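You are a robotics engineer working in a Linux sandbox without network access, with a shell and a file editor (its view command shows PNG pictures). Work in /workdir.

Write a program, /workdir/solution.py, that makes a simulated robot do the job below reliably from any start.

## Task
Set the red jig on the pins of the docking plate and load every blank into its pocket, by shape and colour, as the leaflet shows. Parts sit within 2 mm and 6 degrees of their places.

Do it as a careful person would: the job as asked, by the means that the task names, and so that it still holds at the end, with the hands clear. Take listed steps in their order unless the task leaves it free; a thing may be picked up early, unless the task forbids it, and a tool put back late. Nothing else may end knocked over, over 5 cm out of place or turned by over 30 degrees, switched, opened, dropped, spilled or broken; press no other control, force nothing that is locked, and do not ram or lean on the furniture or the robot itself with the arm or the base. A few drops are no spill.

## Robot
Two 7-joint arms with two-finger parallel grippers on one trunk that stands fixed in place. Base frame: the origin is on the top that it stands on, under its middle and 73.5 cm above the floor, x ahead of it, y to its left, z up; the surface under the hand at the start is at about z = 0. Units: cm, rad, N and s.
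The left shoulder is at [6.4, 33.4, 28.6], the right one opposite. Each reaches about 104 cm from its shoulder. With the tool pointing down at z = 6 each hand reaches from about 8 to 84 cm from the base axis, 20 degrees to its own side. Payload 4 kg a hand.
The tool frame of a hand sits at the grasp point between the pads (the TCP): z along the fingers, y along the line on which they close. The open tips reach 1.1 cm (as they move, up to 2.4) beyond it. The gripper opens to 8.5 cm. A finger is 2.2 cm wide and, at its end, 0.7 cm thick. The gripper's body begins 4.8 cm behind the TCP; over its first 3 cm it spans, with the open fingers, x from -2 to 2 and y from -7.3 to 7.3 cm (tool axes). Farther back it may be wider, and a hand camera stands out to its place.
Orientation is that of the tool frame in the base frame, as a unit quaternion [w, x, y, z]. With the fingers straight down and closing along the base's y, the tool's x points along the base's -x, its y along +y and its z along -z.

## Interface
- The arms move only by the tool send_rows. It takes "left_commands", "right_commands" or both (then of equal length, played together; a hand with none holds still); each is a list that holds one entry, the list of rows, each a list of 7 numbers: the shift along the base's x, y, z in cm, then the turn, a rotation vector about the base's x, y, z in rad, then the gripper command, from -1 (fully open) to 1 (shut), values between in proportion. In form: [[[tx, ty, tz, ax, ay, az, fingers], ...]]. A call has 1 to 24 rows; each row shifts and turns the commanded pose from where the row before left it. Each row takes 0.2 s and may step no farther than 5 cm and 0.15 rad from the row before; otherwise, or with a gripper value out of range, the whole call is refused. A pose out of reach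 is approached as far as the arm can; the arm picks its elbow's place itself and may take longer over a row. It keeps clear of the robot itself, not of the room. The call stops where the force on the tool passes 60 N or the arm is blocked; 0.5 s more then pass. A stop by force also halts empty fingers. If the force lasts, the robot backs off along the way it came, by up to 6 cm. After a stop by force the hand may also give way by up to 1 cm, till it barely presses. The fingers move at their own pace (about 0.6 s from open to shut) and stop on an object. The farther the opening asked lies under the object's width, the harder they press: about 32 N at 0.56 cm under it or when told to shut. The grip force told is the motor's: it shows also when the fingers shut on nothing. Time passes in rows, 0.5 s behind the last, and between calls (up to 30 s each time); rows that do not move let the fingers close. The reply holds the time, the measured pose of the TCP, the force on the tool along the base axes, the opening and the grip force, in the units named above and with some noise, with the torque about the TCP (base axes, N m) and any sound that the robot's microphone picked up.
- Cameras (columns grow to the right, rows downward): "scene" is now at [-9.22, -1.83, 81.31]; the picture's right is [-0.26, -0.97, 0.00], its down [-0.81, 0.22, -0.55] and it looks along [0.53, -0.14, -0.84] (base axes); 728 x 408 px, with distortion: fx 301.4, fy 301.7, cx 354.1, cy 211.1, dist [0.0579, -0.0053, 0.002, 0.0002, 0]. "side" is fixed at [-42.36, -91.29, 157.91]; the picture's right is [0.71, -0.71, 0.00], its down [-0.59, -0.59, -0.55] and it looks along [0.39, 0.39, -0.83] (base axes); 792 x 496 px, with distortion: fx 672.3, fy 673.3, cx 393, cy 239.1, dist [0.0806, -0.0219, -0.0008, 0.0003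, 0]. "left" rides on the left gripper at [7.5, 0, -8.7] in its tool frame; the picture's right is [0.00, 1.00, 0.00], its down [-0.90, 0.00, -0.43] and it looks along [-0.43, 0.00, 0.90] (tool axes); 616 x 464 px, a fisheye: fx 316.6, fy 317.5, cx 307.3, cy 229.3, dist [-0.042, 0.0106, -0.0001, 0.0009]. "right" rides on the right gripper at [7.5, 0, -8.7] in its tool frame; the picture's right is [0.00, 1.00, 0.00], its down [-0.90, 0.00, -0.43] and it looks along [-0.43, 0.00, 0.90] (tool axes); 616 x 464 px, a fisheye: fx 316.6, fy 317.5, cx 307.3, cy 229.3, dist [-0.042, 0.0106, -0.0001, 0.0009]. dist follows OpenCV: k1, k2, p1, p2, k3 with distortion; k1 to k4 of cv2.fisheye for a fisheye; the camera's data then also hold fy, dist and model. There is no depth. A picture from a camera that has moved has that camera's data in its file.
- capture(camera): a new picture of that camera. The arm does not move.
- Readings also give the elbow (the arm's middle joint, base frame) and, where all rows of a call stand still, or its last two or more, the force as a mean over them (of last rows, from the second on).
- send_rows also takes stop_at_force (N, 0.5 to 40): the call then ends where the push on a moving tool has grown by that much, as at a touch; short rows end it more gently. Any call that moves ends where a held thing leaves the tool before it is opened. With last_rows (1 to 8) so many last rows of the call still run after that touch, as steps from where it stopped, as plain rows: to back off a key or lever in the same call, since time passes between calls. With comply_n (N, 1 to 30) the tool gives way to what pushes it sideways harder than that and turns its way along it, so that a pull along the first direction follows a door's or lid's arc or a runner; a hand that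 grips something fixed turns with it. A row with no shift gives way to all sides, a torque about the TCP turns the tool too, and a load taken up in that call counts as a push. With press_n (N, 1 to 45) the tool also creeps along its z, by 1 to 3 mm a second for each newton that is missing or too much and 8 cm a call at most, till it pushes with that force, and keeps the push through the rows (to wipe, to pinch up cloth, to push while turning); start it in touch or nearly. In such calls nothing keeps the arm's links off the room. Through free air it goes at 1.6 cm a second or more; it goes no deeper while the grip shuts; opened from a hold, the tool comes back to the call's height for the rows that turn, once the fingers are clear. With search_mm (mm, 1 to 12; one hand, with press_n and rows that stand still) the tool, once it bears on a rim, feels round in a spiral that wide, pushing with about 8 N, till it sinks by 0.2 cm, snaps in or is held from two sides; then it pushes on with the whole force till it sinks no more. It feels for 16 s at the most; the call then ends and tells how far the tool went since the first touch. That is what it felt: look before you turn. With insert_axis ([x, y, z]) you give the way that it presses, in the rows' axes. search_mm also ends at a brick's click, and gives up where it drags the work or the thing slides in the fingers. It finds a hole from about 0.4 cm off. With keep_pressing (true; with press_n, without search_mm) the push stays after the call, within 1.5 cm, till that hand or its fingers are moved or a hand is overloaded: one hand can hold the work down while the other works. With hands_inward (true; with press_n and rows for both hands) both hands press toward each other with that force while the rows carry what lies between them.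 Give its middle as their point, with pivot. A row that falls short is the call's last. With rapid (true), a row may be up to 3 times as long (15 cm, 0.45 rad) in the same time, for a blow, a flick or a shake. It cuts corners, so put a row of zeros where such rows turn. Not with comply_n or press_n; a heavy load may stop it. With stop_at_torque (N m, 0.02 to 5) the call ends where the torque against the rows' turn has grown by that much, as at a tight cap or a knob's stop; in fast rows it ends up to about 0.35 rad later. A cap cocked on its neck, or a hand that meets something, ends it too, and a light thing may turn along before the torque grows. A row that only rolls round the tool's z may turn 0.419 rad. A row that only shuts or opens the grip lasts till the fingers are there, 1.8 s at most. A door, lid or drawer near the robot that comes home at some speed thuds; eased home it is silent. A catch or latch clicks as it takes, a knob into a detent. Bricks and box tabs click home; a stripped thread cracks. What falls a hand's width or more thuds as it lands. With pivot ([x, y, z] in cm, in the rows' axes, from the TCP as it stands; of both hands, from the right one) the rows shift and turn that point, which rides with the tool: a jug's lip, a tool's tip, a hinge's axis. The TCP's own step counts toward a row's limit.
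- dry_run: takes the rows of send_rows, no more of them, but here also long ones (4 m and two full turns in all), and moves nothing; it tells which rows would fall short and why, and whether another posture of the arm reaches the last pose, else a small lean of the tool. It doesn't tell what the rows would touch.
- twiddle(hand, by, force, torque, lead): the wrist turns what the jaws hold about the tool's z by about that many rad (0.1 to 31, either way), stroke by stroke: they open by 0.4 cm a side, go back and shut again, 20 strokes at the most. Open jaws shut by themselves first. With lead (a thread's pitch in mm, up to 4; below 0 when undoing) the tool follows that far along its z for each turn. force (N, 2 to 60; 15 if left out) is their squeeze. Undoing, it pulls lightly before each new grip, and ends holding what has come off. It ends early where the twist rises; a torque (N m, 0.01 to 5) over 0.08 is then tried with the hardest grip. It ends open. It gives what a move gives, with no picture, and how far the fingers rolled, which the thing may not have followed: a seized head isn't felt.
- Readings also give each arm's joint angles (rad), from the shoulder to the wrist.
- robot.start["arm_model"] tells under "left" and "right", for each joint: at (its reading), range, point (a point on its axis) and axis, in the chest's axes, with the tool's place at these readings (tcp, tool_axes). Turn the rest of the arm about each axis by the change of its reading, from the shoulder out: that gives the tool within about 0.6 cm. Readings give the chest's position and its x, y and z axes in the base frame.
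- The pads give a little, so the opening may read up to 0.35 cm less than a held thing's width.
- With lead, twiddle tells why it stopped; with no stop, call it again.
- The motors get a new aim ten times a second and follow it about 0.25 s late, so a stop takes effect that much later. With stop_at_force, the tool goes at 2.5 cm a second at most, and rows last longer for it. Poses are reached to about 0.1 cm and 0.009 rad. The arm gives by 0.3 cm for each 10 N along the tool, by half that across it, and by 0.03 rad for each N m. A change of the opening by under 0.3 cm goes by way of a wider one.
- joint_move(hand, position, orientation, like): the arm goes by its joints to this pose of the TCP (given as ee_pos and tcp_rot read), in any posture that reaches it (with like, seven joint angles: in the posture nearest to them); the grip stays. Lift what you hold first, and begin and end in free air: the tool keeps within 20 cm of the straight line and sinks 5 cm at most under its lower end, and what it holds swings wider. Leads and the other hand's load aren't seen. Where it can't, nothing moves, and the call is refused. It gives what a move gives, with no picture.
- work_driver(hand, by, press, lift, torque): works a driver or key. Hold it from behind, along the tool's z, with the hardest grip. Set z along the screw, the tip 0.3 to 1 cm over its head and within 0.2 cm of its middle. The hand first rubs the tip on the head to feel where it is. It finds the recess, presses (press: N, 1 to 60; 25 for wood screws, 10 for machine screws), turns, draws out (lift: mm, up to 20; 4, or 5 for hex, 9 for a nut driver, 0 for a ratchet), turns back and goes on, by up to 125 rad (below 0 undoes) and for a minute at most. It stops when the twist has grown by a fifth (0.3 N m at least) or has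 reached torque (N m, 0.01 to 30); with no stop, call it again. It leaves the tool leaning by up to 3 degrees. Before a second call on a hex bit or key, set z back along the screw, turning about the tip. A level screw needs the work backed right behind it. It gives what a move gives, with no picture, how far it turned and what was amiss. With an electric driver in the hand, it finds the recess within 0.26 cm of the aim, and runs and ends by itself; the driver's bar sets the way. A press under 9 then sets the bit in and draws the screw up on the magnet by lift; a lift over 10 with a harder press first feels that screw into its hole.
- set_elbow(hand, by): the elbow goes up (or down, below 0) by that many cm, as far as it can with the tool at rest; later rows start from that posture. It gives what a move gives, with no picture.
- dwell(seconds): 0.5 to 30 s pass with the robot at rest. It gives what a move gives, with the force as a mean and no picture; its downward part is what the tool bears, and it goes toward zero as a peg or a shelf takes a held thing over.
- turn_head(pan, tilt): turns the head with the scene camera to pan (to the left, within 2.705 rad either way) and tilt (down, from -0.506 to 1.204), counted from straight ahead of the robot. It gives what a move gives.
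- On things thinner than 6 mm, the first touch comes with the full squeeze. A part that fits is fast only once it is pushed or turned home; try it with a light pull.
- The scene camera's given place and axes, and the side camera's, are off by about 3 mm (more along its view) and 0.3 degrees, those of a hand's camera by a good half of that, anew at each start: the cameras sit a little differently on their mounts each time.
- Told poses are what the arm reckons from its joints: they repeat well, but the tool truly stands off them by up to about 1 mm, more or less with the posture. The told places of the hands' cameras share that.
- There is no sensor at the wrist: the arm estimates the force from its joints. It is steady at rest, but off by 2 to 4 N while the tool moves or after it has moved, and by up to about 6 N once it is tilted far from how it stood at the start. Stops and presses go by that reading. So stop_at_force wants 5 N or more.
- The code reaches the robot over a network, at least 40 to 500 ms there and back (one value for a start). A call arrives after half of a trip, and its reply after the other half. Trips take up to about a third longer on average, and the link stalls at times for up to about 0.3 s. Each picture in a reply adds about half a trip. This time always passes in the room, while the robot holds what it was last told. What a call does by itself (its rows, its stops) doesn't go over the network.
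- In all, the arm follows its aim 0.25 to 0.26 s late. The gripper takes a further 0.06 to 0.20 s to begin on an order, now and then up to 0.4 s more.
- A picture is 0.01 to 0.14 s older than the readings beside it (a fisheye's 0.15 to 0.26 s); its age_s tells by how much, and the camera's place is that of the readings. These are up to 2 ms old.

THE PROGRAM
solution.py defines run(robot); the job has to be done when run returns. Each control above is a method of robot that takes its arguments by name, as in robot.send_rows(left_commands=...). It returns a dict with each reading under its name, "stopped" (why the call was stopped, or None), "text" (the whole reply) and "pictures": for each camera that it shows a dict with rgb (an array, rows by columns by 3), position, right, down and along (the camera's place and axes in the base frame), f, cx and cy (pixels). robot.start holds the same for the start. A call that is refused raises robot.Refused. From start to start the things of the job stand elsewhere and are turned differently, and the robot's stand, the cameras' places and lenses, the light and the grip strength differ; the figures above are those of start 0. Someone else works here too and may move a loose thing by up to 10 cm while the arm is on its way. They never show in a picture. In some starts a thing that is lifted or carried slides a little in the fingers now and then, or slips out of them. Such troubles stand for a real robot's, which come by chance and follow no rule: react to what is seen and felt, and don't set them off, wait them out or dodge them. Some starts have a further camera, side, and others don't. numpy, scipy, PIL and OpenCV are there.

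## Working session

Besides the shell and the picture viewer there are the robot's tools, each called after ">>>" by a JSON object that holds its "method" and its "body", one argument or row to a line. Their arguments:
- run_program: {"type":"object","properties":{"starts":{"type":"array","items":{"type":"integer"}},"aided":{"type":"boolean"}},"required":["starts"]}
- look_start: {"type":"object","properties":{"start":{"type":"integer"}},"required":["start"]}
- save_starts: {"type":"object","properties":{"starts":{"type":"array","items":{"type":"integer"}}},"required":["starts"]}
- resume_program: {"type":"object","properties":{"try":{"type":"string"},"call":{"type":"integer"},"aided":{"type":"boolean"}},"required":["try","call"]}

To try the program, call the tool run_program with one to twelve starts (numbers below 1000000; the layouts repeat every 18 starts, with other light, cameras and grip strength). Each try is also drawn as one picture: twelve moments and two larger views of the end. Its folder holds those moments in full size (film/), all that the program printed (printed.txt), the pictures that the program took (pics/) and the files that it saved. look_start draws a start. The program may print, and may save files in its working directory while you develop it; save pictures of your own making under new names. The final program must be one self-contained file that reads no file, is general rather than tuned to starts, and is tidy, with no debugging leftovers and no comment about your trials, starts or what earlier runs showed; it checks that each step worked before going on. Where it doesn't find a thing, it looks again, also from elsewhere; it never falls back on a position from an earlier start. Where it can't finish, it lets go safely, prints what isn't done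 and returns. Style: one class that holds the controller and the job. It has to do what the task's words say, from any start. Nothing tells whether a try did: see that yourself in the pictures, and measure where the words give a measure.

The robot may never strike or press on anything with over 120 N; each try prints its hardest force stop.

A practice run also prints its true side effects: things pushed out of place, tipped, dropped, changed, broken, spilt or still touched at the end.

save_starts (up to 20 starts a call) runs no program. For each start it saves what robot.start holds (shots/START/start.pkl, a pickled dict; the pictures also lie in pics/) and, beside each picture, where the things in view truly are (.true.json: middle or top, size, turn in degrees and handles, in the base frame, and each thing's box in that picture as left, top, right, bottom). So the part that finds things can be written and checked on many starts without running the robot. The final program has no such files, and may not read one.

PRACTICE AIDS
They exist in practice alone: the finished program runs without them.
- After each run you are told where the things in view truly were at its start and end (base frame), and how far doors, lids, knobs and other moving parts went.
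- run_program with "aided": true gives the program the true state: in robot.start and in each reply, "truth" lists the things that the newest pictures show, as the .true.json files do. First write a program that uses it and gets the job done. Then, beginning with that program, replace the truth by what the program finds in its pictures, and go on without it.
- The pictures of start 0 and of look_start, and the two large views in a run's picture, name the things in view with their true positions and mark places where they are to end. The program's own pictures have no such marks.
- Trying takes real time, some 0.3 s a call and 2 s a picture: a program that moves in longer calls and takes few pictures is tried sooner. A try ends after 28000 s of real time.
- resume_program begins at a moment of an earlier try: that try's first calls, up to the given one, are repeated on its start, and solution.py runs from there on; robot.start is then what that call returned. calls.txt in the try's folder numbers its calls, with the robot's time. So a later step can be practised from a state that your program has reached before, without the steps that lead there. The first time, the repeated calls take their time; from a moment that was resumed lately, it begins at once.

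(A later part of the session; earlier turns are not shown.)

```bash
cd /workdir && sed -n 260,465p src/e_job.py
```

```text
        return [self.look_at(point, distance, np.arctan2(y, x) + turn) for turn, distance in zip(turns, distances)]

    def park(self):
        """Take the hand up and aside, out of the other one's way and the scene camera's sight."""
        side = np.sign(SHOULDERS[self.hand][1])
        spot = np.array([46, side * max(side * self.plate[1] + 42, 48), 8])
        for _ in range(3):
            in_the_way = side * (spot[1] - self.pose()[1]) > 6 or self.pose()[2] < 20
            if in_the_way and not self.travel(self.views_of(self.hand, spot, 20, self.pose()[3])):
                self.rise(max(22 - self.pose()[2], 0))
            self.unwind()

    def withdraw(self):
        """Where no way leads on, take the hand upright into the open, with the arm in the middle of its range."""
        goals = np.array([pose_of(*SHOULDERS[self.hand][:2] + 40 * np.array([np.cos(way), np.sin(way)]), 22, way + PI)
                          for way in np.linspace(-1.2, 1.2, 7)])
        free = self.crowding(goals, hand_points(FULL_OPENING, 2.0)) == 0
        goals = goals[free & (sheet_gap(self.leaflet, goals[:, :3]) > 12)]
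        self.travel(sorted(goals, key=lambda goal: apart(goal, self.pose())[0]))
        self.unwind()

    def use(self, hand):
        """Change to this hand, with its camera calibrated."""
        if hand != self.hand:
            self.park()
            self.hand = hand
        if hand not in self.mounts:
            self.calibrate()

    # ---- looking

    def capture(self):
        """A view from the working hand's camera, with its fingers masked out."""
        view = make_view(self.robot.capture(camera=self.hand)["pictures"][self.hand])
        sections = finger_sections(self.width())
        parts = [placed(np.vstack(pair) * [1, side, 1], self.pose())
                 for pair in zip(sections, sections[1:]) for side in (1, -1)]
        return without(remounted(view, self.mounts.get(self.hand, np.zeros(6))), parts, 5)

    def scene(self):
        return make_view(self.robot.capture(camera="scene")["pictures"]["scene"])

    def on_bench(self, points):
        x, y, _ = np.moveaxis(seen_from(self.plate, points), -1, 0)
        return (np.abs(x) < BENCH_SIDE) & (-BENCH_FRONT < y) & (y < BENCH_BACK)

    def in_the_open(self, view, spot):
        """Whether a spot lies on the bare bench, with no fixture between it and the camera."""
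        return (self.on_bench(spot) and polygon_gap(PLATE, seen_from(self.plate, spot)) > 0.5
                and self.gaps(np.linspace(spot, view.place, 40), self.fixtures()).min() > -0.2)

    def leaflet_corners(self):
        corners = rectangle(SHEET_HALF_WIDTH, SHEET_LENGTH / 2) + [0, SHEET_LENGTH / 2]
        return placed(sheet_points(*corners.T), self.leaflet)

    def find_fixtures(self):
        """Find the plate and the leaflet with the scene camera, clearing its sight and turning it if need be."""
        view = make_view(self.robot.start["pictures"]["scene"])
        for pan, tilt in ((0.0, 0.95), (-0.4, 0.95), (0.4, 0.95), (0.0, 0.8), (0.0, 1.1)):
            plate_score, plate = spot_plate(view, (38, 0), 35)
            plate = fit_edges([view], outline(PLATE, 0.5), plate, [1, 1, 0, 0.1, 0, 0], (3, 2, 2)).pose
            leaflet_score, leaflet = spot_leaflet(view, plate)
            if plate_score > 0.55 and leaflet_score > 0.5:
                self.plate, self.leaflet = plate, leaflet
                return view
            for self.hand in SHOULDERS:
                here, aside = self.pose(), 1.7 * SHOULDERS[self.hand][1]
                self.follow([raised(here, max(31 - here[2], 0)), pose_of(44, aside, 31, here[3])])
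            self.readings = self.robot.turn_head(pan=pan, tilt=tilt)
            view = self.scene()
        raise RuntimeError("the docking plate or the leaflet is nowhere in sight")

    def find_jig(self, view):
        """Find the jig among the reddest places on the bench with the scene camera."""
        grid = level_grid(np.array([*self.plate[:2], JIG_HEIGHT]), BENCH_SIDE, 1.0)
        for pan in (0.4, 0.0, -0.4, 0.8, None):
            view = without(view, [self.leaflet_corners()])
            red = np.clip(sample(redness(view.rgb), project(view, grid)), 0, 0.5)
            red = cv2.blur(red * (in_sight(view, grid) & self.on_bench(grid)), (17, 17))
            peaks = (red == cv2.dilate(red, np.ones((21, 21), np.uint8))) & (red > 0.04)
            for centre in grid[peaks][np.argsort(-red[peaks])][:3]:
                score, pose = spot_jig(view, centre, 9)
                if score > 0.35:
                    self.jig = SimpleNamespace(kind="jig", pose=pose)
                    return
            if pan is not None:
                self.park()
                self.readings = self.robot.turn_head(pan=pan, tilt=0.95)
                view = self.scene()
        raise RuntimeError("the jig is nowhere in sight")

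    def fit_jig(self, views, pose, freedom, reaches, hidden=(), **options):
        """Refine the jig's pose on what the handle and the blanks leave in sight of its face."""
        bodies = [body_of("jig", pose), *hidden, *(body_of(blank.kind, blank.pose) for blank in self.seated.values())]
        return fit_edges([without(view, bodies, 4) for view in views], jig_edges(0.4), pose, freedom, reaches,
                         into_red=True, **options)

    def sight_jig(self, view, near):
        """The jig's pose in a hand camera's view, level or not, or None."""
        for height in (near[2], JIG_HEIGHT, JIG_HEIGHT + 0.8, JIG_HEIGHT + 1.8):
            pose = spot_jig(view, np.array([*near[:2], height]), 12)[1]
            fit = self.fit_jig([view], pose, [1, 1, 0.5, 0.1, 0.05, 0.05], (12, 8, 5, 3, 2))
            if fit.share > 0.55 and fit.count > 100:
                return fit.pose
        return None

    def docked_jig(self, views, hidden=()):
        """The docked jig's pose by these views, as an arm's reckoning differs a little from place to place."""
        return self.fit_jig(views, self.jig.pose, [0.2, 0.2, 0.03, 0.003, 0, 0], (7, 4, 2, 2), hidden).pose

    def refind_jig(self):
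        """Find the jig with the scene camera, when a hand's camera has missed it."""
        self.park()
        self.find_jig(self.scene())

    def calibrate(self):
        """Measure how the hand's camera sits on its mount, from three views of the jig."""
        for _ in range(3):
            views = self.look_round(self.jig.pose[:3], (16, 8, 12))
            pose = self.sight_jig(views[-1], self.jig.pose)
            if pose is None:
                self.refind_jig()
                continue
            self.jig.pose = pose
            ground = PLATE_HEIGHT * (polygon_gap(PLATE, seen_from(self.plate, pose)) < 0)
            fit = self.fit_jig(views, resting(pose, (ground + JIG_HEIGHT,), 1.2), [0.5, 0.5, 0, 0.03, 0, 0],
                               (12, 8, 5, 3, 2, 2), mount_freedom=np.repeat([0.25, 0.006], 3))
            if fit.share > 0.7:
                self.jig.pose, self.mounts[self.hand] = fit.pose, fit.mount
                return
        raise RuntimeError(f"the {self.hand} camera's views of the jig don't agree")

    def measure_plate(self):
        """Measure the plate from two sides, and move the leaflet by what the scene camera was off."""
        for distance in (15, 20, 12):
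            views = self.look_round(self.plate[:3], (distance, distance))
            fit = fit_edges(views, outline(PLATE, 0.3), spot_plate(views[0], self.plate, 4)[1],
                            [0.5, 0.5, 0, 0.05, 0, 0], (4, 3, 2, 2))
            if fit.share > 0.5:
                self.leaflet = combined(fit.pose, combined(inverse(self.plate), self.leaflet))
                self.plate = fit.pose
                return
        raise RuntimeError("the plate's edges can't be made out")

    def note_blanks(self, view, expected=()):
        """Bring the list of loose blanks up to date with what a view shows on the table."""
        upper, lower = ([blank for blank in self.loose if perched(blank) == up] for up in (True, False))
        view = without(view, [body_of(blank.kind, blank.pose) for blank in upper], 4)
        found = [identify_blank(view, blank.pose[:3]) for blank in expected]
        for spot in blank_spots(view)[:30]:
            pixel = pixel_size(view, spot)
            if pixel < 0.25 and self.in_the_open(view, spot):
                better = [blank for blank in [*found, *lower] if blank.pixel < 1.3 * pixel
                          and blank.score > SURE and np.linalg.norm(blank.pose[:2] - spot[:2]) < 0.8]
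                found += better[:1] or [identify_blank(view, spot)]
        kept = sorted((blank for blank in found if blank.score > LIKELY), key=lambda blank: -blank.score)
        for blank in lower:
            plain = (pixel_size(view, blank.pose[:3]) < 0.09 and self.in_the_open(view, blank.pose[:3])
                     and in_sight(view, placed(regular(8, 2.2), blank.pose)).all())
            if not plain and all(blank is not other for other in expected):
                kept.append(blank)
        self.loose = []
        for blank in kept:
            if all(np.linalg.norm(blank.pose[:2] - other.pose[:2]) > 2.2 for other in self.loose):
                self.loose.append(blank)
        self.loose += upper

    def surplus(self):
        """A blank, seen only from afar, of a kind of which more are listed than the leaflet shows; or None."""
        listed = [blank.kind for blank in [*self.loose, *self.seated.values()]]
        return min((blank for blank in self.loose if blank.pixel > 0.08 and blank.score > 0
                    and listed.count(blank.kind) > sum(pocket[0] == blank.kind for pocket in POCKETS)),
                   key=lambda blank: blank.score, default=None)

    def survey(self):
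        """Look closely at a blank that may be mistaken, or else over the next part of the bench."""
        spots = placed(list(product(np.arange(-44, 50, 22), np.arange(-26, 25, 22))), self.plate) * [1, 1, 0]
        spots = [spot for spot in spots
                 if sheet_gap(self.leaflet, spot) > 2 and polygon_gap(PLATE, seen_from(self.plate, spot)) > 0]
        spots.sort(key=lambda spot: np.linalg.norm(seen_from(self.plate, spot)[:2] - (30, -2)))
        rounds, index = divmod(self.surveys, len(spots))
        spot, distance, doubtful = spots[index], 19 - 5 * (rounds % 2), self.surplus()
        if doubtful:
            spot, distance, doubtful.score = doubtful.pose[:3], 7, 0.0
        else:
            self.surveys += 1
        for hand in sorted(SHOULDERS, key=lambda hand: abs(SHOULDERS[hand][1] - spot[1] + 25)):
            x, y = SHOULDERS[hand][:2] - spot[:2]
            goals = self.views_of(hand, spot, distance, np.arctan2(y, x) + 2.1 * rounds)
            if goals:
                self.use(hand)
                if self.travel(goals):
                    self.note_blanks(self.capture(), [doubtful] if doubtful else [])
                    return

    def strike_off(self, blank):
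        """Give up the pose of a fallen blank; if it was seen for sure, it has to be traced anew."""
        self.loose = [other for other in self.loose if other is not blank]
        self.astray = blank if blank.score >= SURE else None

    def observe(self, thing):
        """Look at a thing from just before the grip; gives it as it lies now, or None if it isn't there."""
        view = self.capture()
        if thing.kind == "jig":
            pose = self.sight_jig(view, thing.pose)
            if pose is None:
```

```bash
cd /workdir && cat src/a_model.py src/b_geom.py
```

```text
"""Set the red jig on the docking plate's pins and load the blanks as the leaflet shows.

Lengths are in cm and angles in rad, in the base frame. A pose is (x, y, z, yaw, roll, pitch).
A thing's pose is that of the middle of its top face. A hand's pose is that of the point between
its fingertips, with z up the fingers, y along their closing line and the camera on the -x side.
"""
from contextlib import suppress
from functools import lru_cache
from itertools import islice, product
from types import SimpleNamespace

import cv2
import numpy as np
from scipy.spatial.transform import Rotation

PI = np.pi


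def regular(corners, radius):
    angles = np.arange(corners) * 2 * PI / corners
    return radius * np.column_stack([np.cos(angles), np.sin(angles)])


def rectangle(half_x, half_y):
    return np.array([(-half_x, -half_y), (half_x, -half_y), (half_x, half_y), (-half_x, half_y)])


# Shapes: the outline, how often it repeats in a full turn, the bevel at its foot, the sides that it
# can stand on as (the way they face, how far out), and the grips as (turn, width, x, cost).
NAME = SimpleNamespace(
    outline=np.array([(-1.9, -1.3), (1.9, -1.3), (1.9, 0.4), (1.0, 1.3), (-1.9, 1.3)]), repeats=1, bevel=0.0,
    sides=[(PI / 2, 1.3), (-PI / 2, 1.3), (0, 1.9), (PI, 1.9)],
    grips=[(0, 2.6, 0, 0), (PI, 2.6, 0, 0), (PI / 2, 3.8, 0, 1.5), (-PI / 2, 3.8, 0, 1.5)])
HEXAGON = SimpleNamespace(
    outline=regular(6, 1.6), repeats=6, bevel=0.09, sides=[(PI / 2, 1.39)],
    grips=[(k * PI / 3, 2.8, 0, 0) for k in range(6)])
ROUND = SimpleNamespace(
    outline=regular(24, 1.405), repeats=24, bevel=0.09, sides=[(0, 1.4)],
    grips=[(k * PI / 6, 2.8, 0, 0) for k in range(12)])
SHIELD = SimpleNamespace(
    outline=np.array([(-1.8, -1.3), (0.1, -1.3), (1.1, -0.8), (1.8, 0), (1.1, 0.8), (0.1, 1.3), (-1.8, 1.3)]),
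    repeats=1, bevel=0.02, sides=[(PI / 2, 1.3), (-PI / 2, 1.3), (PI, 1.8)],
    grips=[(0, 2.6, -0.5, 0), (PI, 2.6, -0.5, 0)])
JIG = SimpleNamespace(outline=rectangle(12.2, 10.5), repeats=1, grips=[(0, 1.8, 0, 0), (PI, 1.8, 0, 0)])
BLANKS = {"white": NAME, "blue": HEXAGON, "yellow": HEXAGON, "gold": ROUND, "black": ROUND, "beech": SHIELD}
SHAPES = {**BLANKS, "jig": JIG}

# The leaflet's loading steps in their order: (colour, x, y, turn) in the jig, FRONT at the lower right.
POCKETS = [
    ("white", -8.7, 8.2, 0), ("white", -2.9, 8.2, 0), ("white", 2.9, 8.2, PI), ("white", 8.7, 8.2, PI),
    ("blue", -8.7, 3.6, 0), ("yellow", -2.9, 3.6, 0), ("yellow", 2.9, 3.6, 0), ("blue", 8.7, 3.6, 0),
    ("gold", -8.7, -3.6, 0), ("black", -2.9, -3.6, 0), ("gold", 2.9, -3.6, 0), ("black", 8.7, -3.6, 0),
    ("beech", -8.78, -8.2, PI), ("beech", -2.82, -8.2, 0), ("beech", 2.98, -8.2, 0),
]
BLANK_HEIGHT, JIG_HEIGHT, POCKET_DEPTH, POCKET_RIM = 1.4, 1.0, 0.6, 0.165
HANDLE, HANDLE_HEIGHT = rectangle(4.0, 0.9), 2.4
PLATE, PLATE_HEIGHT = rectangle(14.0, 12.0), 0.8
PINS, PIN_HEIGHT = (-11.0, 11.0), 1.5
RESTING_HEIGHTS = (1.4, 2.2, 2.6, 3.2, 4.0)  # a blank's top on: table, plate, pocket, jig, seated blank
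BENCH_FRONT, BENCH_BACK, BENCH_SIDE = 47.0, 39.5, 62.0  # the free bench top, from the plate's middle
SHEET_HALF_WIDTH, SHEET_LENGTH, SHEET_SLOPE, SHEET_FOOT = 21.0, 29.7, PI / 3, 0.8
SHEET_PICTURES = [(-5, 19.3), (5, 18.8), (15, 18.9), (-15, 6.0), (-5, 5.9), (5, 7.1), (15, 6.5)]

SHOULDERS = {"left": np.array([6.4, 33.4, 28.6]), "right": np.array([6.4, -33.4, 28.6])}
UPPER_ARM, FOREARM = 42.1, 31.4
STAND = [  # the robot's fixed parts as (outline, middle of the top, depth)
    (regular(12, 5.3), (5.45, 33, 11), 11), (regular(12, 5.3), (5.45, -33, 11), 11),  # the arms' feet
    (regular(12, 5.7), (6, 33, 36), 25), (regular(12, 5.7), (6, -33, 36), 25),  # the shoulders
    (regular(12, 5.5), (0, 0, 4.5), 4.5), (rectangle(3.6, 3.6), (0, 0, 9), 9),  # the mast's foot and neck
    (rectangle(10.1, 2.6), (-3, 0, 11), 3.5), (rectangle(7, 2), (-4.5, 0, 99), 90),  # its bracket and pole
]
TIP, WRIST, FULL_OPENING = 2.37, 33.4, 8.5  # the TCP and the wrist from the fingertips

TILTS = (0.0, 0.17, -0.17, 0.35, -0.35, 0.52, -0.52, 0.78, -0.78)
LIFT = 2.2  # how high things are carried
STANDOFF, JIG_STANDOFF = 4.4, 11.0  # how far back a hand looks before it grips
GRIP_PLAY, TIGHT_PLAY = 1.2, 0.7  # how much wider than a thing the fingers open, with and without room
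GIVE = np.array([0.015, 0.015, 0.0])  # how far the arm gives sideways for each newton
DEEP = -1.05  # fingertips from a blank's top face: the firmest grip, too deep to seat it by
BLANK_GRIP_LEVELS = ((-0.7, 0.0), (-0.45, 2.0), (DEEP, 0.5))  # level and cost
JIG_GRIP_LEVELS = ((0.45, 0.0),)
RIGHTING_GRIPS = ((PI / 2, -0.7), (3 * PI / 4, -1.15))  # tilt and level, for a blank on its side or upside down
LIKELY, SURE = 0.54, 0.67  # scores of a blank's match
ATTEMPTS, LOOKS, SURVEYS = 8, 10, 20  # for one thing: grips, and close looks and wide looks before a grip


# ---------------------------------------------------------------- geometry

def wrap(angle, period=2 * PI):
    return (angle + period / 2) % period - period / 2


def pose_of(x, y, z, yaw=0.0, roll=0.0, pitch=0.0):
    return np.array([x, y, z, yaw, roll, pitch], float)


def raised(pose, height):
    return pose + pose_of(0, 0, height)


def axes_of(pose):
    """The axes (columns) of one pose or of many."""
    return Rotation.from_euler("ZXY", pose[..., 3:]).as_matrix()


def pose_from(place, axes):
    return np.concatenate([place, Rotation.from_matrix(axes).as_euler("ZXY")], axis=-1)


def combined(outer, inner):
    """Poses that are given in the frame of another pose, in the frame round that one."""
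    axes = axes_of(outer)
    return pose_from(outer[..., :3] + (axes @ inner[..., :3, None])[..., 0], axes @ axes_of(inner))


def inverse(pose):
    return pose_from(-pose[:3] @ axes_of(pose), axes_of(pose).T)


def apart(first, second):
    """The distance and the angle between two poses."""
    turn = Rotation.from_matrix(axes_of(first).T @ axes_of(second))
    return np.linalg.norm(first[:3] - second[:3]), turn.magnitude()


def placed(points, pose):
    """Points of a thing (rows of x, y and perhaps z) in the base frame, at one pose or at many."""
    points = np.atleast_2d(np.asarray(points, float))
    return points @ axes_of(pose)[..., :points.shape[-1]].swapaxes(-1, -2) + pose[..., None, :3]


def seen_from(pose, points):
    """Base frame points in the level frame of a thing."""
    cos, sin = np.cos(pose[3]), np.sin(pose[3])
    return (np.asarray(points)[..., :3] - pose[:3]) @ np.array([[cos, -sin, 0], [sin, cos, 0], [0, 0, 1]])


def resting(pose, heights, tolerance):
    """A measured pose set level at one of these heights, if it is close to that."""
    height = min(heights, key=lambda height: abs(height - pose[2]))
    flat = abs(height - pose[2]) < tolerance and np.hypot(*pose[4:]) < 0.12
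    return pose_of(*pose[:2], height, pose[3]) if flat else pose


def levelled(pose):
    """A level pose by which to grip a leaning blank with the hand upright."""
    x, y, z = axes_of(pose)[:, 2]
    return pose if z < 0.8 else pose_of(*pose[:3] - [0.45 * x, 0.45 * y, 0.7 * np.hypot(x, y)], pose[3])


def pocket_pose(index, jig):
    """The pose of a blank that sits in its pocket."""
    _, x, y, turn = POCKETS[index]
    return combined(jig, pose_of(x, y, BLANK_HEIGHT - POCKET_DEPTH, turn))


def between(path, stride, twist):
    """Poses along a path, from its first one on, at most a stride and a twist apart."""
    poses = [path[0]]
    for start, end in zip(path, path[1:]):
        turn = np.linalg.norm((end - start)[3:])
        count = int(max(np.linalg.norm((end - start)[:3]) / stride, turn / twist)) + 1
        poses += list(np.linspace(start, end, count + 1)[1:])
    return np.array(poses)


def outline(polygon, step, z=0.0, grow=0.0, face=1):
    """Points along a polygon's sides, as rows of x, y, z, the outward normal's x, y and the face.

    The face is 1 where they border a thing's top, -1 at its foot and 0 in between.
    """
    rows = []
    for start, end in zip(polygon, np.roll(polygon, -1, axis=0)):
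        length = np.linalg.norm(end - start)
        along = (end - start) / length
        normal = np.array([along[1], -along[0]])
        count = max(1, round(length / step))
        for share in (np.arange(count) + 0.5) / count:
            rows.append([*(start + share * length * along + grow * normal), z, *normal, face])
    return np.array(rows)


def prism(polygon, top, bottom):
    return np.array([(x, y, z) for x, y in polygon for z in (top, bottom)])


def polygon_gap(polygon, points):
    """How far points lie outside a convex polygon; below zero inside."""
    sides = np.roll(polygon, -1, axis=0) - polygon
    normals = sides[:, ::-1] * [1, -1] / np.linalg.norm(sides, axis=1, keepdims=True)
    return (points[..., :2] @ normals.T - (polygon * normals).sum(axis=1)).max(axis=-1)


def solid(polygon, pose, depth=99.0, floor=False):
    """An upright prism under a pose; a floor may be approached more closely from above."""
    return SimpleNamespace(polygon=polygon, pose=pose, depth=depth, weight=4 if floor else 1)


def solid_gap(body, points):
    """How far points lie from a solid; only right up to 1 cm."""
    gaps, low = np.ones(points.shape[:-1]), points[..., 2] < body.pose[2] + 1
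    local = seen_from(body.pose, points[low])
    gaps[low] = np.max([polygon_gap(body.polygon, local), body.weight * local[:, 2], -body.depth - local[:, 2]], axis=0)
    return gaps


def blank_edges(shape, step=0.2):
    foot = outline(shape.outline, 1.5 * step, shape.bevel - BLANK_HEIGHT, face=-1)
    return np.vstack([outline(shape.outline, step), foot])


@lru_cache
def jig_edges(step):
    """The borders of the jig's red face, with normals that point into the red."""
    parts = [outline(JIG.outline, step) * [1, 1, 1, -1, -1, 1]]
    for colour, x, y, turn in POCKETS:
        rim = outline(SHAPES[colour].outline, 0.1, grow=POCKET_RIM)
        rim = rim[np.linspace(0, len(rim), round(11 / step), endpoint=False).astype(int)]
        parts.append(rim * np.where([1, 1, 0, 1, 1, 0], np.cos(turn), 1) + [x, y, 0, 0, 0, 0])
    return np.vstack(parts)


@lru_cache
def skin_of(kind):
    """Points on the rims of a blank, or on the underside of the jig."""
    if kind != "jig":
        return blank_edges(SHAPES[kind], 0.6)[:, :3]
    return np.array(list(product(np.linspace(-12.2, 12.2, 17), np.linspace(-10.5, 10.5, 15), [-JIG_HEIGHT])))


def body_of(kind, pose):
    """The corners of what stands out of a thing: a whole blank, or the jig's handle."""
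    if kind == "jig":
        return placed(prism(HANDLE, HANDLE_HEIGHT, 0.0), pose)
    return placed(prism(SHAPES[kind].outline, 0.0, -BLANK_HEIGHT), pose)


def solid_of(thing):
    """The upright prism round a blank or the jig's handle."""
    corners = body_of(thing.kind, thing.pose)
    return solid(cv2.convexHull(np.float32(corners[:, :2].round(2)))[:, 0], pose_of(0, 0, corners[:, 2].max()))


def sheet_points(across, up):
    """Points on the leaflet's face, from the table under the middle of its foot."""
    across, up = np.broadcast_arrays(across, up)
    return np.stack([across, up * np.cos(SHEET_SLOPE), SHEET_FOOT + up * np.sin(SHEET_SLOPE)], axis=-1)


def sheet_gap(leaflet, points):
    """How far points lie from the leaflet and the room under it."""
    x, y, z = np.moveaxis(seen_from(leaflet, points), -1, 0)
    _, back, top = sheet_points(0.0, SHEET_LENGTH)
    before = np.maximum((z - SHEET_FOOT) * np.cos(SHEET_SLOPE) - y * np.sin(SHEET_SLOPE), -y)
    return np.max([np.abs(x) - SHEET_HALF_WIDTH, before, y - back, z - top], axis=0)


def tip_rise(opening):
    """How far the fingertips draw back as the fingers open."""
    return 0.027 * max(opening - 1.5, 0) ** 2 - 0.03


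def finger_sections(opening, play=0.0):
    """Cross-sections of one finger and its links in the hand's frame, from the tip up."""
    tip, inner = tip_rise(opening), (opening + play) / 2
    sections = [(tip, 1.1, inner, inner + 0.75), (tip + 0.65, 1.1, inner, inner + 0.75),
                (tip + 0.7, 1.1, inner, inner + 1.4), (tip + 3.9, 1.1, inner, inner + 1.45),
                (tip + 4.6, 1.4, inner, inner + 3.1), (7.2, 2.0, 0.0, max(5.8, inner + 3.1)), (9.7, 2.0, 0.0, 7.0)]
    return np.array([[(x, y, z) for x in (-half, 0, half) for y in (near, far)]
                     for z, half, near, far in sections])


@lru_cache
def hand_points(opening, play=0.0):
    """Points on the skin of the fingers, the hand, its cameras and the wrist, in the hand's frame."""
    sections = finger_sections(opening, play)
    finger = np.vstack([sections, (sections[2:-1] + sections[3:]) / 2]).reshape(-1, 3)
    body = [(x, y, z) for x, y in regular(8, 4.0) for z in (11.4, 14.4, 18.4, 23.4, 28.4, WRIST)]
    for xs, half_width, zs in (((-6.2, -8.0, -9.7), 1.6, (10.4, 13.9)), ((5.9,), 1.7, (10.4, 14.4)),
                               ((-4.5, -7.6), 4.4, (16.4, 18.9))):
        body += list(product(xs, (-half_width, 0, half_width), zs))
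    return np.vstack([finger, finger * [1, -1, 1], body])


def tilt_cost(tilt):
    """A hand works best upright, and sees least when its camera is on the low side."""
    return 6 * np.abs(tilt) + 3 * np.maximum(-tilt, 0)


def makeshift_grips(shape):
    """Grips across a blank's corners; they serve only to get it out of a tight spot."""
    for turn in np.arange(12) * PI / 6:
        if all(abs(wrap(turn - grip[0])) > 0.1 for grip in shape.grips):
            width = round(2 * float(np.abs(shape.outline @ [-np.sin(turn), np.cos(turn)]).max()), 1)
            yield turn, width, 0, 3 * width


@lru_cache
def grips_of(kind):
    """All grips on a thing: the hand's poses in its frame, widths, costs, and which are alike by symmetry."""
    def leans(levels, short=0.0):
        return [(tilt, level + 1.1 * abs(np.sin(tilt)), (0.75 - short) * np.sin(2 * tilt), extra)
                for tilt in TILTS for level, extra in levels if not short or abs(tilt) > 0.5]

    shape, holds, widths, costs, styles = SHAPES[kind], [], [], [], []
    grips = list(product(shape.grips, leans(JIG_GRIP_LEVELS if kind == "jig" else BLANK_GRIP_LEVELS)))
    if kind != "jig":
        awkward = leans([(DEEP, 6.0)], short=0.6)
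        awkward += [(side * tilt, level, side * 0.5, 0.0) for side in (1, -1) for tilt, level in RIGHTING_GRIPS]
        grips += [*product(shape.grips, awkward), *product(makeshift_grips(shape), awkward + leans([(DEEP, 0.5)]))]
    for (turn, width, x, cost), (tilt, level, beyond, extra) in grips:
        holds.append(pose_of(x - beyond * np.cos(turn), -beyond * np.sin(turn), level - tip_rise(width), turn, 0, tilt))
        widths.append(width)
        bite = beyond * np.tan(tilt) - level  # how far the fingers reach down the middle of a side
        costs.append(cost + extra + tilt_cost(tilt) + 8 * (shape is ROUND and bite < 0.35))
        styles.append((tilt, level, width, turn if shape.repeats == 1 else 0))
    alike = (np.array(styles)[:, None] == np.array(styles)).all(axis=2)
    return np.array(holds), widths, np.array(costs), alike


def lowering_hold(hold):
    """The hold to set a thing down by. Held edge-on, it then falls onto its foot; upside down, it ends on its side."""
    return hold if abs(hold[5]) < 1 else pose_of(*hold[:2], -0.2, hold[3], 0, np.copysign(PI / 4, hold[5]))


def arm_state(hand, poses):
    """For hand poses, with the elbow up: the last joint's roll, the upper arm's lean, and the slack to the limits."""
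    axes = axes_of(poses)
    reach = poses[..., :3] + WRIST * axes[..., 2] - SHOULDERS[hand]
    length, way = np.linalg.norm(reach, axis=-1), np.arctan2(reach[..., 1], reach[..., 0])
    spread = (length ** 2 + FOREARM ** 2 - UPPER_ARM ** 2) / (2 * length * FOREARM)
    slope = np.arcsin(reach[..., 2] / length) - np.arccos(np.clip(spread, -1, 1))
    forearm = np.stack([np.cos(slope) * np.cos(way), np.cos(slope) * np.sin(way), np.sin(slope)], axis=-1)
    upper = reach - FOREARM * forearm
    lean = np.arctan2(upper[..., 0] * np.cos(way) + upper[..., 1] * np.sin(way), upper[..., 2])
    x, y, z = np.moveaxis((forearm[..., None, :] @ axes)[..., 0, :], -1, 0)
    roll = np.arctan2(y, -x)
    slack = [(2.85 - np.abs(way)) / 0.4, (length - 24.8) / 4, (70.5 - length) / 6, (lean - 0.08) / 0.2,
             (1.95 - np.arccos(-z)) / 0.3, (2.9 - np.abs(roll)) / 0.4]
    return SimpleNamespace(roll=roll, lean=lean, slack=np.min(slack, axis=0))


def strain(hand, *poses):
    """The cost of how close an arm comes to its limits at these poses; endless beyond them."""
    slack = np.min([arm_state(hand, pose).slack for pose in poses], axis=0)
    return np.where(slack < 0, np.inf, 2 * np.maximum(1 - slack, 0))


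def paths_between(start, goal):
    """Paths between two poses, turning either way, at several heights and with detours; the shortest first."""
    detours = [(0, 0, 0.5, 0.5), (0, 0, 0, 1), (0, 0, 1, 0)]
    detours += [(x, y, 0.5, turned) for x, y in [*regular(8, 8), *regular(8, 20)] for turned in (0, 0.5, 1)]
    short, paths = wrap(goal[3] - start[3]), []
    for turn, rise in product((short, short - np.copysign(2 * PI, short)), (None, 0, 2.5, 7, 15, 27)):
        end = np.array([*goal[:3], start[3] + turn, *goal[4:]])
        first, last = start.copy(), end.copy()
        if rise is not None:
            first[2] = last[2] = max(start[2], end[2], min(start[2], end[2]) + rise)
        for x, y, gone, turned in detours:
            via = first + (last - first) * np.repeat([gone, turned], 3) + pose_of(x, y, 0)
            paths.append(np.array([start, first, via, last, end]))
    legs = np.diff(paths, axis=1)
    lengths = np.maximum(np.linalg.norm(legs[..., :3] * [1, 1, 2], axis=2), 20 * np.linalg.norm(legs[..., 3:], axis=2))
    order = np.argsort(lengths.sum(axis=1).round(3), kind="stable")
    return [paths[index][[0, 1, 3, 4]] if index % len(detours) == 0 else paths[index] for index in order]


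def rows_along(poses, opening):
    """Rows of send_rows that lead from the first of these hand poses through the others."""
    axes = axes_of(poses)
    shifts = np.diff(poses[:, :3] + TIP * axes[..., 2], axis=0)
    turns = Rotation.from_matrix(axes[1:] @ axes[:-1].swapaxes(1, 2)).as_rotvec()
    return np.column_stack([shifts, turns, np.full(len(turns), 1 - 2 * opening / FULL_OPENING)]).tolist()
```

```bash
cd /workdir && cat src/c_vision.py src/d_blanks.py
```

```text
# ---------------------------------------------------------------- pictures

def make_view(picture):
    left, _, right = np.linalg.svd(np.array([picture["right"], picture["down"], picture["along"]]))
    rgb = np.asarray(picture["rgb"], np.float32)
    view = SimpleNamespace(
        rgb=rgb, place=np.array(picture["position"], float), axes=left @ right,
        focus=np.array([picture["f"], picture.get("fy", picture["f"])]),
        centre=np.array([picture["cx"], picture["cy"]]), dist=picture.get("dist", np.zeros(5)),
        fisheye=picture.get("model") == "fisheye", free=np.zeros(rgb.shape[:2], np.uint8))
    view.free[3:-3, 3:-3] = 1
    if view.fisheye:
        rows, columns = np.indices(view.free.shape)
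        view.free[np.hypot(columns - view.centre[0], rows - view.centre[1]) > 0.99 * view.focus[0]] = 0
    return view


def changed(view, **fields):
    return SimpleNamespace(**{**vars(view), **fields})


def remounted(view, mount):
    """The view of a camera that is shifted and turned a little on its mount."""
    return changed(view, place=view.place + mount[:3] @ view.axes,
                   axes=Rotation.from_rotvec(mount[3:]).as_matrix().T @ view.axes)


def project(view, points):
    local = (np.asarray(points) - view.place) @ view.axes.T
    k = view.dist
    if view.fisheye:
        radius = np.hypot(local[..., 0], local[..., 1]) + 1e-9
        angle = np.arctan2(radius, local[..., 2])
        bent = angle * np.polyval([k[3], k[2], k[1], k[0], 1], np.minimum(angle, 1.5) ** 2)
        return local[..., :2] * (bent / radius)[..., None] * view.focus + view.centre
    depth = np.maximum(local[..., 2], 1e-3)
    x, y = local[..., 0] / depth, local[..., 1] / depth
    square = x * x + y * y
    bend = np.polyval([k[4], k[1], k[0], 1], np.minimum(square, 4))
    return np.stack([x * bend + 2 * k[2] * x * y + k[3] * (square + 2 * x * x),
                     y * bend + 2 * k[3] * x * y + k[2] * (square + 2 * y * y)], -1) * view.focus + view.centre


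def sample(image, pixels, how=cv2.INTER_LINEAR):
    grid = np.clip(pixels, -9, 9999).astype(np.float32)
    values = cv2.remap(image, grid.reshape(grid.shape[0], -1, 2), None, how)
    return values.reshape(grid.shape[:-1] + image.shape[2:])


def in_sight(view, points):
    return sample(view.free, project(view, points), cv2.INTER_NEAREST) > 0


def without(view, bodies, margin=2):
    """The view with what convex bodies hide masked out."""
    hidden = np.zeros_like(view.free)
    for body in bodies:
        hull = cv2.convexHull(np.clip(project(view, body), -2000, 2000).round().astype(np.int32))
        cv2.fillConvexPoly(hidden, hull, 1)
    hidden = cv2.dilate(hidden, np.ones((2 * margin + 1, 2 * margin + 1), np.uint8))
    return changed(view, free=view.free * (1 - hidden))


def level_grid(centre, half, step):
    count = int(np.ceil(half / step))
    x, y = np.meshgrid(*2 * [np.arange(-count, count + 1) * step])
    return np.stack([x, y, 0 * x], axis=-1) + centre[:3]


def redness(rgb):
    return (rgb[..., 0] - np.maximum(rgb[..., 1], rgb[..., 2])) / (rgb[..., 0] + 20)


def edge_maps(view, grid, bins):
    """How sharp an edge crosses each point of a level grid (0 to 1), for each way it may face."""
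    pixels = project(view, grid)
    free = sample(view.free, pixels, cv2.INTER_NEAREST)
    patch = cv2.GaussianBlur(sample(view.rgb, pixels), (0, 0), 0.7)
    dy, dx = np.gradient(patch, axis=(0, 1))
    xx, xy, yy = (dx * dx).sum(axis=2), (dx * dy).sum(axis=2), (dy * dy).sum(axis=2)
    maps = np.empty((bins,) + free.shape, np.float32)
    for index in range(bins):
        cos, sin = float(np.cos(index * PI / bins)), float(np.sin(index * PI / bins))
        square = np.maximum(cos * cos * xx + 2 * cos * sin * xy + sin * sin * yy, 0)
        across, along = np.sqrt(square), np.sqrt(np.maximum(xx + yy - square, 0))
        shift = np.array([round(3 * sin), round(3 * cos)])
        beside = np.minimum(np.roll(across, shift, (0, 1)), np.roll(across, -shift, (0, 1)))
        sharp = np.maximum(across - 0.7 * beside - 1.2 * along, 0)
        maps[index] = free * sharp / (sharp + 5)
    return maps


def broad_edge_maps(view, centre, half, step):
    """Edge maps round a centre with the edges broadened, for a coarse search."""
    maps = edge_maps(view, level_grid(centre, half, step), 12)
    return np.array([cv2.dilate(layer, np.ones((2, 2), np.uint8)) for layer in maps])


def facing_edges(view, edges, pose, grow=0.0, silhouette=False):
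    """Points on a thing's edges, the ways that these run, and which of them the camera sees (or sees outlined)."""
    axes = axes_of(pose)
    normals = edges[:, 3:5] @ axes[:, :2].T
    points = edges[:, :3] @ axes.T + pose[:3] + grow * normals * (edges[:, 2:3] >= 0)
    towards = (view.place - points) / np.linalg.norm(view.place - points, axis=1, keepdims=True)
    side, face = (towards * normals).sum(axis=1) > 0.12, towards @ axes[:, 2] * edges[:, 5] > 0.05
    return points, edges[:, 3:5] @ [axes[:, 1], -axes[:, 0]], side ^ face if silhouette else side | face


def shift_scores(view, maps, centre, step, edges, pose, span):
    """How well a thing's edges lie on the edge maps round a centre, for each shift by up to so many cells."""
    windows = np.lib.stride_tricks.sliding_window_view(maps, 2 * span[::-1] + 1, axis=(1, 2))
    points, runs, seen = facing_edges(view, edges, pose)
    rays = points[seen] - view.place
    flat = view.place + rays * (centre[2] - view.place[2]) / rays[:, 2:]
    runs = runs[seen] - rays * runs[seen, 2:] / rays[:, 2:]
    cells = np.round((flat - centre[:3])[:, :2] / step).astype(int) + maps.shape[1] // 2 - span
    cells = np.clip(cells, 0, np.array(windows.shape[2:0:-1]) - 1)
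    ways = np.round(np.arctan2(runs[:, 0], -runs[:, 1]) * len(maps) / PI).astype(int) % len(maps)
    return windows[ways, cells[:, 1], cells[:, 0]].mean(axis=0)


def search_edges(sights, centre, step, edges, yaws, reach, stance=0.0):
    """The best score, and its pose, of a thing near a centre in pairs of a view and its edge maps."""
    span = np.broadcast_to(np.round(np.asarray(reach) / step).astype(int), 2)
    best = (-1.0, None)
    for yaw in yaws:
        pose = pose_of(*centre[:3], yaw) + stance
        scores = np.mean([shift_scores(view, maps, centre, step, edges, pose, span) for view, maps in sights], axis=0)
        row, column = np.unravel_index(scores.argmax(), scores.shape)
        if scores[row, column] > best[0]:
            best = (float(scores[row, column]), pose + pose_of(*(np.array([column, row]) - span) * step, 0))
    return best


def edge_offsets(view, pixels, normals, reach, into_red):
    """How far along its normal the nearest clear edge lies from each pixel, and its weight."""
    steps = np.arange(-reach - 1, reach + 1.01, 0.25)
    line = pixels[:, None] + steps[:, None] * normals[:, None]
    beside = normals[:, None, ::-1] * [-1, 1]
    profile = sum(sample(view.rgb, line + side * beside, cv2.INTER_CUBIC) for side in (-1, 0, 1)) / 3
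    slope = (profile[:, 6:] - profile[:, :-6]) / 1.5
    slope = slope[..., 0] - slope[..., 1] if into_red else np.linalg.norm(slope, axis=2)
    steps = steps[4:-4]
    before, here, after = slope[:, :-2], slope[:, 1:-1], slope[:, 2:]
    peaks = np.where((here >= before) & (here > after), here, 0)
    chosen = np.arange(len(pixels)), (peaks / (1 + (steps / reach) ** 2)).argmax(axis=1)
    bend = np.minimum(before[chosen] - 2 * here[chosen] + after[chosen], -1e-6)
    offsets = steps[chosen[1]] + 0.25 * np.clip((before[chosen] - after[chosen]) / (2 * bend), -0.5, 0.5)
    strength = np.maximum(peaks[chosen] - 2, 0)
    return offsets, strength / (strength + 6)


def fit_edges(views, edges, pose, freedom, reaches, into_red=False, silhouette=False, mount_freedom=0.0):
    """Refine a pose, and the camera's mount, till the thing's edges lie on those in the views.

    The freedoms are the expected errors of the first guess; the outline may also look a little
    too large or small. The result holds the pose, the mount's correction, the count and the share
    of the visible edge points that were met, and how closely they were met (0 to 1).
    """
    spread = np.concatenate([freedom, [0.04], np.broadcast_to(mount_freedom, 6)])
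    loose = np.flatnonzero(spread)
    first = np.concatenate([pose, np.zeros(7)])
    state = first.copy()

    def pixels_at(view, values, slide=0.0):
        points, runs, _ = facing_edges(view, edges, values[:6], values[6])
        return project(remounted(view, values[7:]), points + slide * runs)

    for reach in reaches:
        slopes, offsets, weights = [], [], []
        for view in views:
            pixels = pixels_at(view, state)
            normals = (pixels_at(view, state, 0.01) - pixels)[:, ::-1] * [-1, 1]
            normals /= np.linalg.norm(normals, axis=1, keepdims=True) + 1e-12
            seen = facing_edges(view, edges, state[:6], silhouette=silhouette)[2]
            seen &= sample(view.free, pixels, cv2.INTER_NEAREST) > 0
            if seen.any():
                found = edge_offsets(view, pixels[seen], normals[seen], reach, into_red)
                offsets.append(found[0])
                weights.append(found[1])
                moved = [pixels_at(view, state + 1e-4 * np.eye(13)[index]) for index in loose]
                slopes.append(((np.array(moved) - pixels) * normals).sum(axis=2).T[seen] / 1e-4)
        if not slopes:
            return SimpleNamespace(pose=first[:6], mount=first[7:], count=0, share=0.0, closeness=0.0)
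        slopes, offsets, weights = np.vstack(slopes), np.concatenate(offsets), np.concatenate(weights)
        change, prior = np.zeros(len(loose)), spread[loose] ** -2.0
        for _ in range(6):
            robust = weights / (1 + ((offsets - slopes @ change) / max(0.7, reach / 2)) ** 2) ** 2
            change = np.linalg.solve(slopes.T @ (slopes * robust[:, None]) + np.diag(prior),
                                     slopes.T @ (robust * offsets) + prior * (first - state)[loose])
        state[loose] += change
    misses = np.where(weights > 0.25, np.abs(offsets - slopes @ change), np.inf)
    return SimpleNamespace(pose=state[:6], mount=state[7:], count=int((misses < 0.9).sum()),
                           share=float((misses < 0.9).mean()), closeness=float(np.mean(1 / (1 + (misses / 0.6) ** 4))))


def spot_plate(view, centre, reach):
    """The docking plate's rough pose within reach of a centre, and how well it matches."""
    centre = np.array([*centre[:2], PLATE_HEIGHT])
    maps = broad_edge_maps(view, centre, reach + 19, 0.3)
    return search_edges([(view, maps)], centre, 0.3, outline(PLATE, 1.0), np.radians(np.arange(-134, -45, 2)), reach)


def spot_jig(view, centre, reach):
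    """The jig's rough pose within reach of a centre, and how well it matches."""
    step = float(np.clip(np.linalg.norm(view.place - centre[:3]) / view.focus[0], 0.2, 0.3))
    maps = broad_edge_maps(view, centre, reach + 17, step)
    return search_edges([(view, maps)], centre, step, jig_edges(0.8), np.radians(np.arange(0, 360, 2)), reach)


def spot_leaflet(view, plate):
    """The leaflet's pose behind the plate, by its red pictures and white margins, and the match."""
    red = [(x + dx, y + dy) for x, y in SHEET_PICTURES for dx in (-2.8, 0, 2.8) for dy in (-2, 0, 2)]
    white = [(x, y) for x in (-20, -10, 0, 10, 20) for y in (1, 3, 6, 9, 12, 16, 19, 22)]
    white += [(x, y) for x in (-15, -5, 5, 15) for y in (0.8, 14.2)]
    around = [(x, -1.2) for x in range(-20, 21, 4)] + [(x, y) for x in (-22.2, 22.2) for y in (1, 4, 7)]
    points = sheet_points(*np.array(red + white + around, float).T)
    tint = np.minimum(redness(view.rgb) - np.median(redness(view.rgb)), 0.25) / 0.25
    light = view.rgb.min(axis=2) / 255
    best = (-1.0, placed([(0, 22)], plate)[0].tolist()[:2] + [plate[3]])
    for half, step, turns in ((24, 1.0, np.arange(-20, 21, 4)), (1.5, 0.25, np.arange(-3, 3.1, 0.5))):
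        x, y, yaw = best[1]
        shifts = level_grid(np.array([x, y, 0]), half, step).reshape(-1, 1, 3)
        for turn in yaw + np.radians(turns):
            pixels = project(view, placed(points, pose_of(0, 0, 0, turn)) + shifts)
            tints, lights = sample(tint, pixels), sample(light, pixels)
            sheet = slice(len(red), len(red) + len(white))
            scores = (tints[:, :len(red)].mean(axis=1) - np.abs(tints[:, sheet]).mean(axis=1)
                      + lights[:, sheet].mean(axis=1) - lights[:, sheet.stop:].mean(axis=1))
            if scores.max() > best[0]:
                best = (float(scores.max()), [*shifts[scores.argmax(), 0, :2], turn])
    return best[0], pose_of(*best[1][:2], 0, best[1][2])


def ring_votes(view, grid, step):
    """How well edges close round each point of a level grid at about a blank's size (0 to 1)."""
    maps, votes = edge_maps(view, grid, 8), []
    size = int(np.ceil(2.3 / step))
    for index in range(16):
        way = np.array([np.cos(index * PI / 8), np.sin(index * PI / 8)])
        kernel = np.zeros((2 * size + 1, 2 * size + 1), np.uint8)
        for radius, aside in product(np.arange(1.2, 2.05, step / 2), np.arange(-0.4, 0.41, step / 2)):
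            column, row = np.round((radius * way + aside * way[::-1] * [-1, 1]) / step).astype(int) + size
            kernel[row, column] = 1
        votes.append(cv2.dilate(maps[index % 8], kernel, borderValue=0))
    return cv2.GaussianBlur(np.mean(votes, axis=0), (0, 0), 0.25 / step)


def peaks_of(grid, values, size, least):
    """The points of a grid whose values are the highest within so many cells, best first."""
    peaks = (values == cv2.dilate(values, np.ones((2 * size + 1, 2 * size + 1), np.uint8))) & (values > least)
    return list(grid[peaks][np.argsort(-values[peaks])])


def blank_spots(view):
    """Places at which a blank may lie on the table, best first."""
    above = view.place[2] - BLANK_HEIGHT
    step = float(np.clip(1.3 * above / view.focus[0], 0.12, 0.25))
    grid = level_grid(np.array([*view.place[:2], BLANK_HEIGHT]), min(1.7 * above + 3, 90), step)
    seen = np.argwhere(in_sight(view, grid[::8, ::8])) * 8
    if not len(seen):
        return []
    grid = grid[seen[:, 0].min():seen[:, 0].max() + 1, seen[:, 1].min():seen[:, 1].max() + 1]
    return peaks_of(grid, ring_votes(view, grid, step), int(np.ceil(2.3 / step)), 0.25)


def blank_colours(view, polygon, pose):
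    """What a blank's top, its whole body and the ground round it look like."""
    inside = np.vstack([outline(polygon, 0.3)[:, :2] * share for share in (0.2, 0.5, 0.8)])
    points, _, seen = facing_edges(view, outline(polygon, 0.2, -0.6, -0.05, face=0), pose)
    top = sample(view.rgb, project(view, placed(inside, pose)))
    body = np.vstack([top, sample(view.rgb, project(view, np.vstack([points[seen], pose[:3]])))])
    ring = pose[:3] + np.column_stack([regular(32, 3.0), np.full(32, -0.8)])
    ground = sample(view.rgb, project(view, ring[in_sight(view, ring) | (np.arange(32) == 0)]))
    return top, body, ground


def colour_doubts(top, body, ground, on_table=True):
    """For each kind of blank, how much the colours speak against it (0 to 1)."""
    def doubt(value, sure, never):
        return float(np.clip((value - sure) / (never - sure), 0, 1))

    tinted = np.ptp(ground, axis=1) > 0.25 * (ground.max(axis=1) + 20)
    pink = np.log(np.median(top, axis=0) + 15) @ [1, -2, 1]
    other = max(doubt(pink, 0.27, 0.5), doubt(tinted.mean(), 0.25, 0.55) * on_table)
    ground = np.median(ground, axis=0) + 15
    cast = np.clip(ground / ground.mean(), 0.85, 1.15) if tinted.mean() < 0.25 else 1.0
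    top, body = (top + 15) / cast, (body + 15) / cast
    warmth = np.log(body[:, :2].mean(axis=1) / body[:, 2])
    warm, cold = np.percentile(warmth, 95), -np.percentile(warmth, 15)
    light = np.log(np.median(top.mean(axis=1)) / ground.mean())
    dark = np.log(np.percentile(body.mean(axis=1), 8) / ground.mean())
    doubts = {
        "white": [doubt(abs(np.median(warmth)), 0.18, 0.4), doubt(light, 0.05, -0.3)],
        "blue": [doubt(cold, 0.3, 0.1)],
        "yellow": [doubt(warm, 0.25, -0.05), doubt(light, -0.1, -0.5) * on_table],
        "gold": [doubt(warm, 0.6, 0.2)],
        "black": [doubt(abs(np.median(warmth)), 0.22, 0.45), doubt(dark, -0.7, -0.2)],
        "beech": [doubt(warm, 0.15, -0.15), doubt(np.median(warmth), 0.55, 0.85), doubt(light, -0.2, -0.7) * on_table],
    }
    return {kind: max(other, *doubts[kind]) for kind in doubts}


def doubts_in(views, kind, pose):
    """How much the colours in each view speak against a blank of this kind at a pose, on any ground."""
    colours = [blank_colours(view, SHAPES[kind].outline, pose) for view in views if in_sight(view, [pose[:3]]).all()]
    return [colour_doubts(*seen, on_table=False)[kind] for seen in colours] or [1.0]


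def pixel_size(view, point):
    """How much of a level face at a point one pixel covers."""
    return np.linalg.norm(view.place - point) ** 1.5 / (view.place[2] - point[2]) ** 0.5 / view.focus[0]


def turns_of(shape):
    return np.arange(0, 2 * PI / shape.repeats - 1e-6, PI / 30 if shape is not ROUND else PI)


def identify_blank(view, spot, reach=0.7):
    """The blank that best explains the picture at a spot: its kind, pose and score."""
    pixel = pixel_size(view, spot)
    step = float(np.clip(pixel, 0.05, 0.2))
    maps = edge_maps(view, level_grid(spot, reach + 5, step), 18)
    matches = []
    for shape in (NAME, HEXAGON, ROUND, SHIELD):
        edges = blank_edges(shape)
        score, pose = search_edges([(view, maps)], spot, step, edges, turns_of(shape), reach)
        fit = fit_edges([view], edges, pose, [0.2, 0.2, 0, 0.1 * (shape is not ROUND), 0, 0], (2, 1.5))
        doubts = colour_doubts(*blank_colours(view, shape.outline, fit.pose))
        matches += [SimpleNamespace(kind=kind, pose=fit.pose, pixel=pixel,
                                    score=(score + fit.closeness - doubts[kind]) / 2)
                    for kind in BLANKS if BLANKS[kind] is shape]
    return max(matches, key=lambda match: match.score)


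def fallen_spots(views, near):
    """Places round a point, at any height, at which several views agree that a blank may lie; best first."""
    grids = [level_grid(np.array([*near[:2], height]), 17, 0.15) for height in np.arange(BLANK_HEIGHT, 4.3, 0.4)]
    votes = np.array([np.mean([ring_votes(view, grid, 0.15) for view in views], axis=0) for grid in grids])
    grid = np.take_along_axis(np.array(grids), votes.argmax(axis=0)[None, ..., None], axis=0)[0]
    return peaks_of(grid, votes.max(axis=0), 6, 0.15)


def fallen_fits(views, kind, spot):
    """Fits of a blank near a spot: level, leaning, standing on its sides, and upside down where that matters."""
    shape, edges = SHAPES[kind], blank_edges(SHAPES[kind])
    sights = [(view, broad_edge_maps(view, spot, 8, 0.1)) for view in views]

    def fitted(pose, turn, lean, mirror=1):
        return fit_edges(views, edges * [mirror, 1, 1, mirror, 1, 1], pose, [0.3, 0.3, 0.3, turn, lean, lean],
                         (9, 6, 4, 3, 2), silhouette=kind == "black")

    found = [search_edges([sight], spot, 0.1, edges, turns_of(shape), 1.0) for sight in sights]
    for turn in max(found, key=lambda pair: pair[0])[1][3] + np.array((0, PI) if shape.repeats == 1 else (0,)):
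        for height in {spot[2], BLANK_HEIGHT}:
            yield fitted(pose_of(*spot[:2], height, turn), 0.15 * (shape is not ROUND), 0.02)
        for lean in regular(6, 0.35):
            yield fitted(pose_of(*spot, turn, *lean), 0.15 * (shape is not ROUND), 0.2)
        if shape is NAME:
            fit = fitted(pose_of(*spot, turn), 0.15, 0.02, mirror=-1)
            yield changed(fit, pose=combined(fit.pose, pose_of(0, 0, -BLANK_HEIGHT, 0, 0, PI)))
    for (way, height), ground in product(shape.sides, (0, PLATE_HEIGHT, PLATE_HEIGHT + JIG_HEIGHT)):
        stance = pose_of(0, 0, ground + height - spot[2], 0, -way, PI / 2)
        yield fitted(search_edges(sights, spot, 0.1, edges, np.arange(0, 2 * PI, PI / 15), 2.0, stance)[1], 0.15, 0.02)


def trace_blank(views, kind, near, solids):
    """A blank of a known kind near a place that rests on the solids, however it lies; or None."""
    def clear(pose, under):
        return all(solid_gap(body, placed([(0, 0, -under)], pose)).item() > 0 for body in solids)

    def borne(pose):
        lowered = placed(skin_of(kind), raised(pose, -0.45))
        return lowered[:, 2].min() > -0.85 and any(solid_gap(body, lowered).min() < 0.1 for body in solids)

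    best = None
    spots = (spot for spot in fallen_spots(views, near)
             if clear(pose_of(*spot), 0.35) and min(doubts_in(views, kind, pose_of(*spot))) < 0.9)
    for fit in (fit for spot in islice(spots, 10) for fit in fallen_fits(views, kind, spot)):
        pose = resting(fit.pose, RESTING_HEIGHTS, 0.25)
        score = fit.closeness * min(fit.count / 80, 1) - min(doubts_in(views, kind, pose)) / 2
        score -= 0.3 * min(np.hypot(*axes_of(pose)[:2, 2]), 0.3)
        if score > (best.score if best else LIKELY) and clear(pose, 0.65) and borne(pose):
            best = SimpleNamespace(kind=kind, pose=pose, score=score, pixel=0.0)
    return best


def perched(blank):
    """Whether a loose blank lies otherwise than flat on the table."""
    return blank.pose[2] > BLANK_HEIGHT + 0.2 or axes_of(blank.pose)[2, 2] < 0.5


def fit_held_blank(view, kind, pose, hand):
    """A held blank as it is seen; it may lie a little off along the fingers' width, or have slid down."""
    shape, fits = SHAPES[kind], []
    for shift, slide in product((0, -0.15, 0.15), (0, 0.3, 0.55)):
        guess = raised(pose, -slide) + pose_of(*shift * axes_of(hand)[:, 0])
        freedom = [0.1, 0.1, 0.08 if slide else 0.04, 0.01 * (shape is not ROUND), 0, 0]
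        fit = fit_edges([view], blank_edges(shape, 0.1), guess, freedom, (6, 3, 2))
        fits.append((fit.share - 0.2 * (slide > 0) - 0.1 * abs(shift), fit))
    return max(fits, key=lambda pair: pair[0])[1]
```

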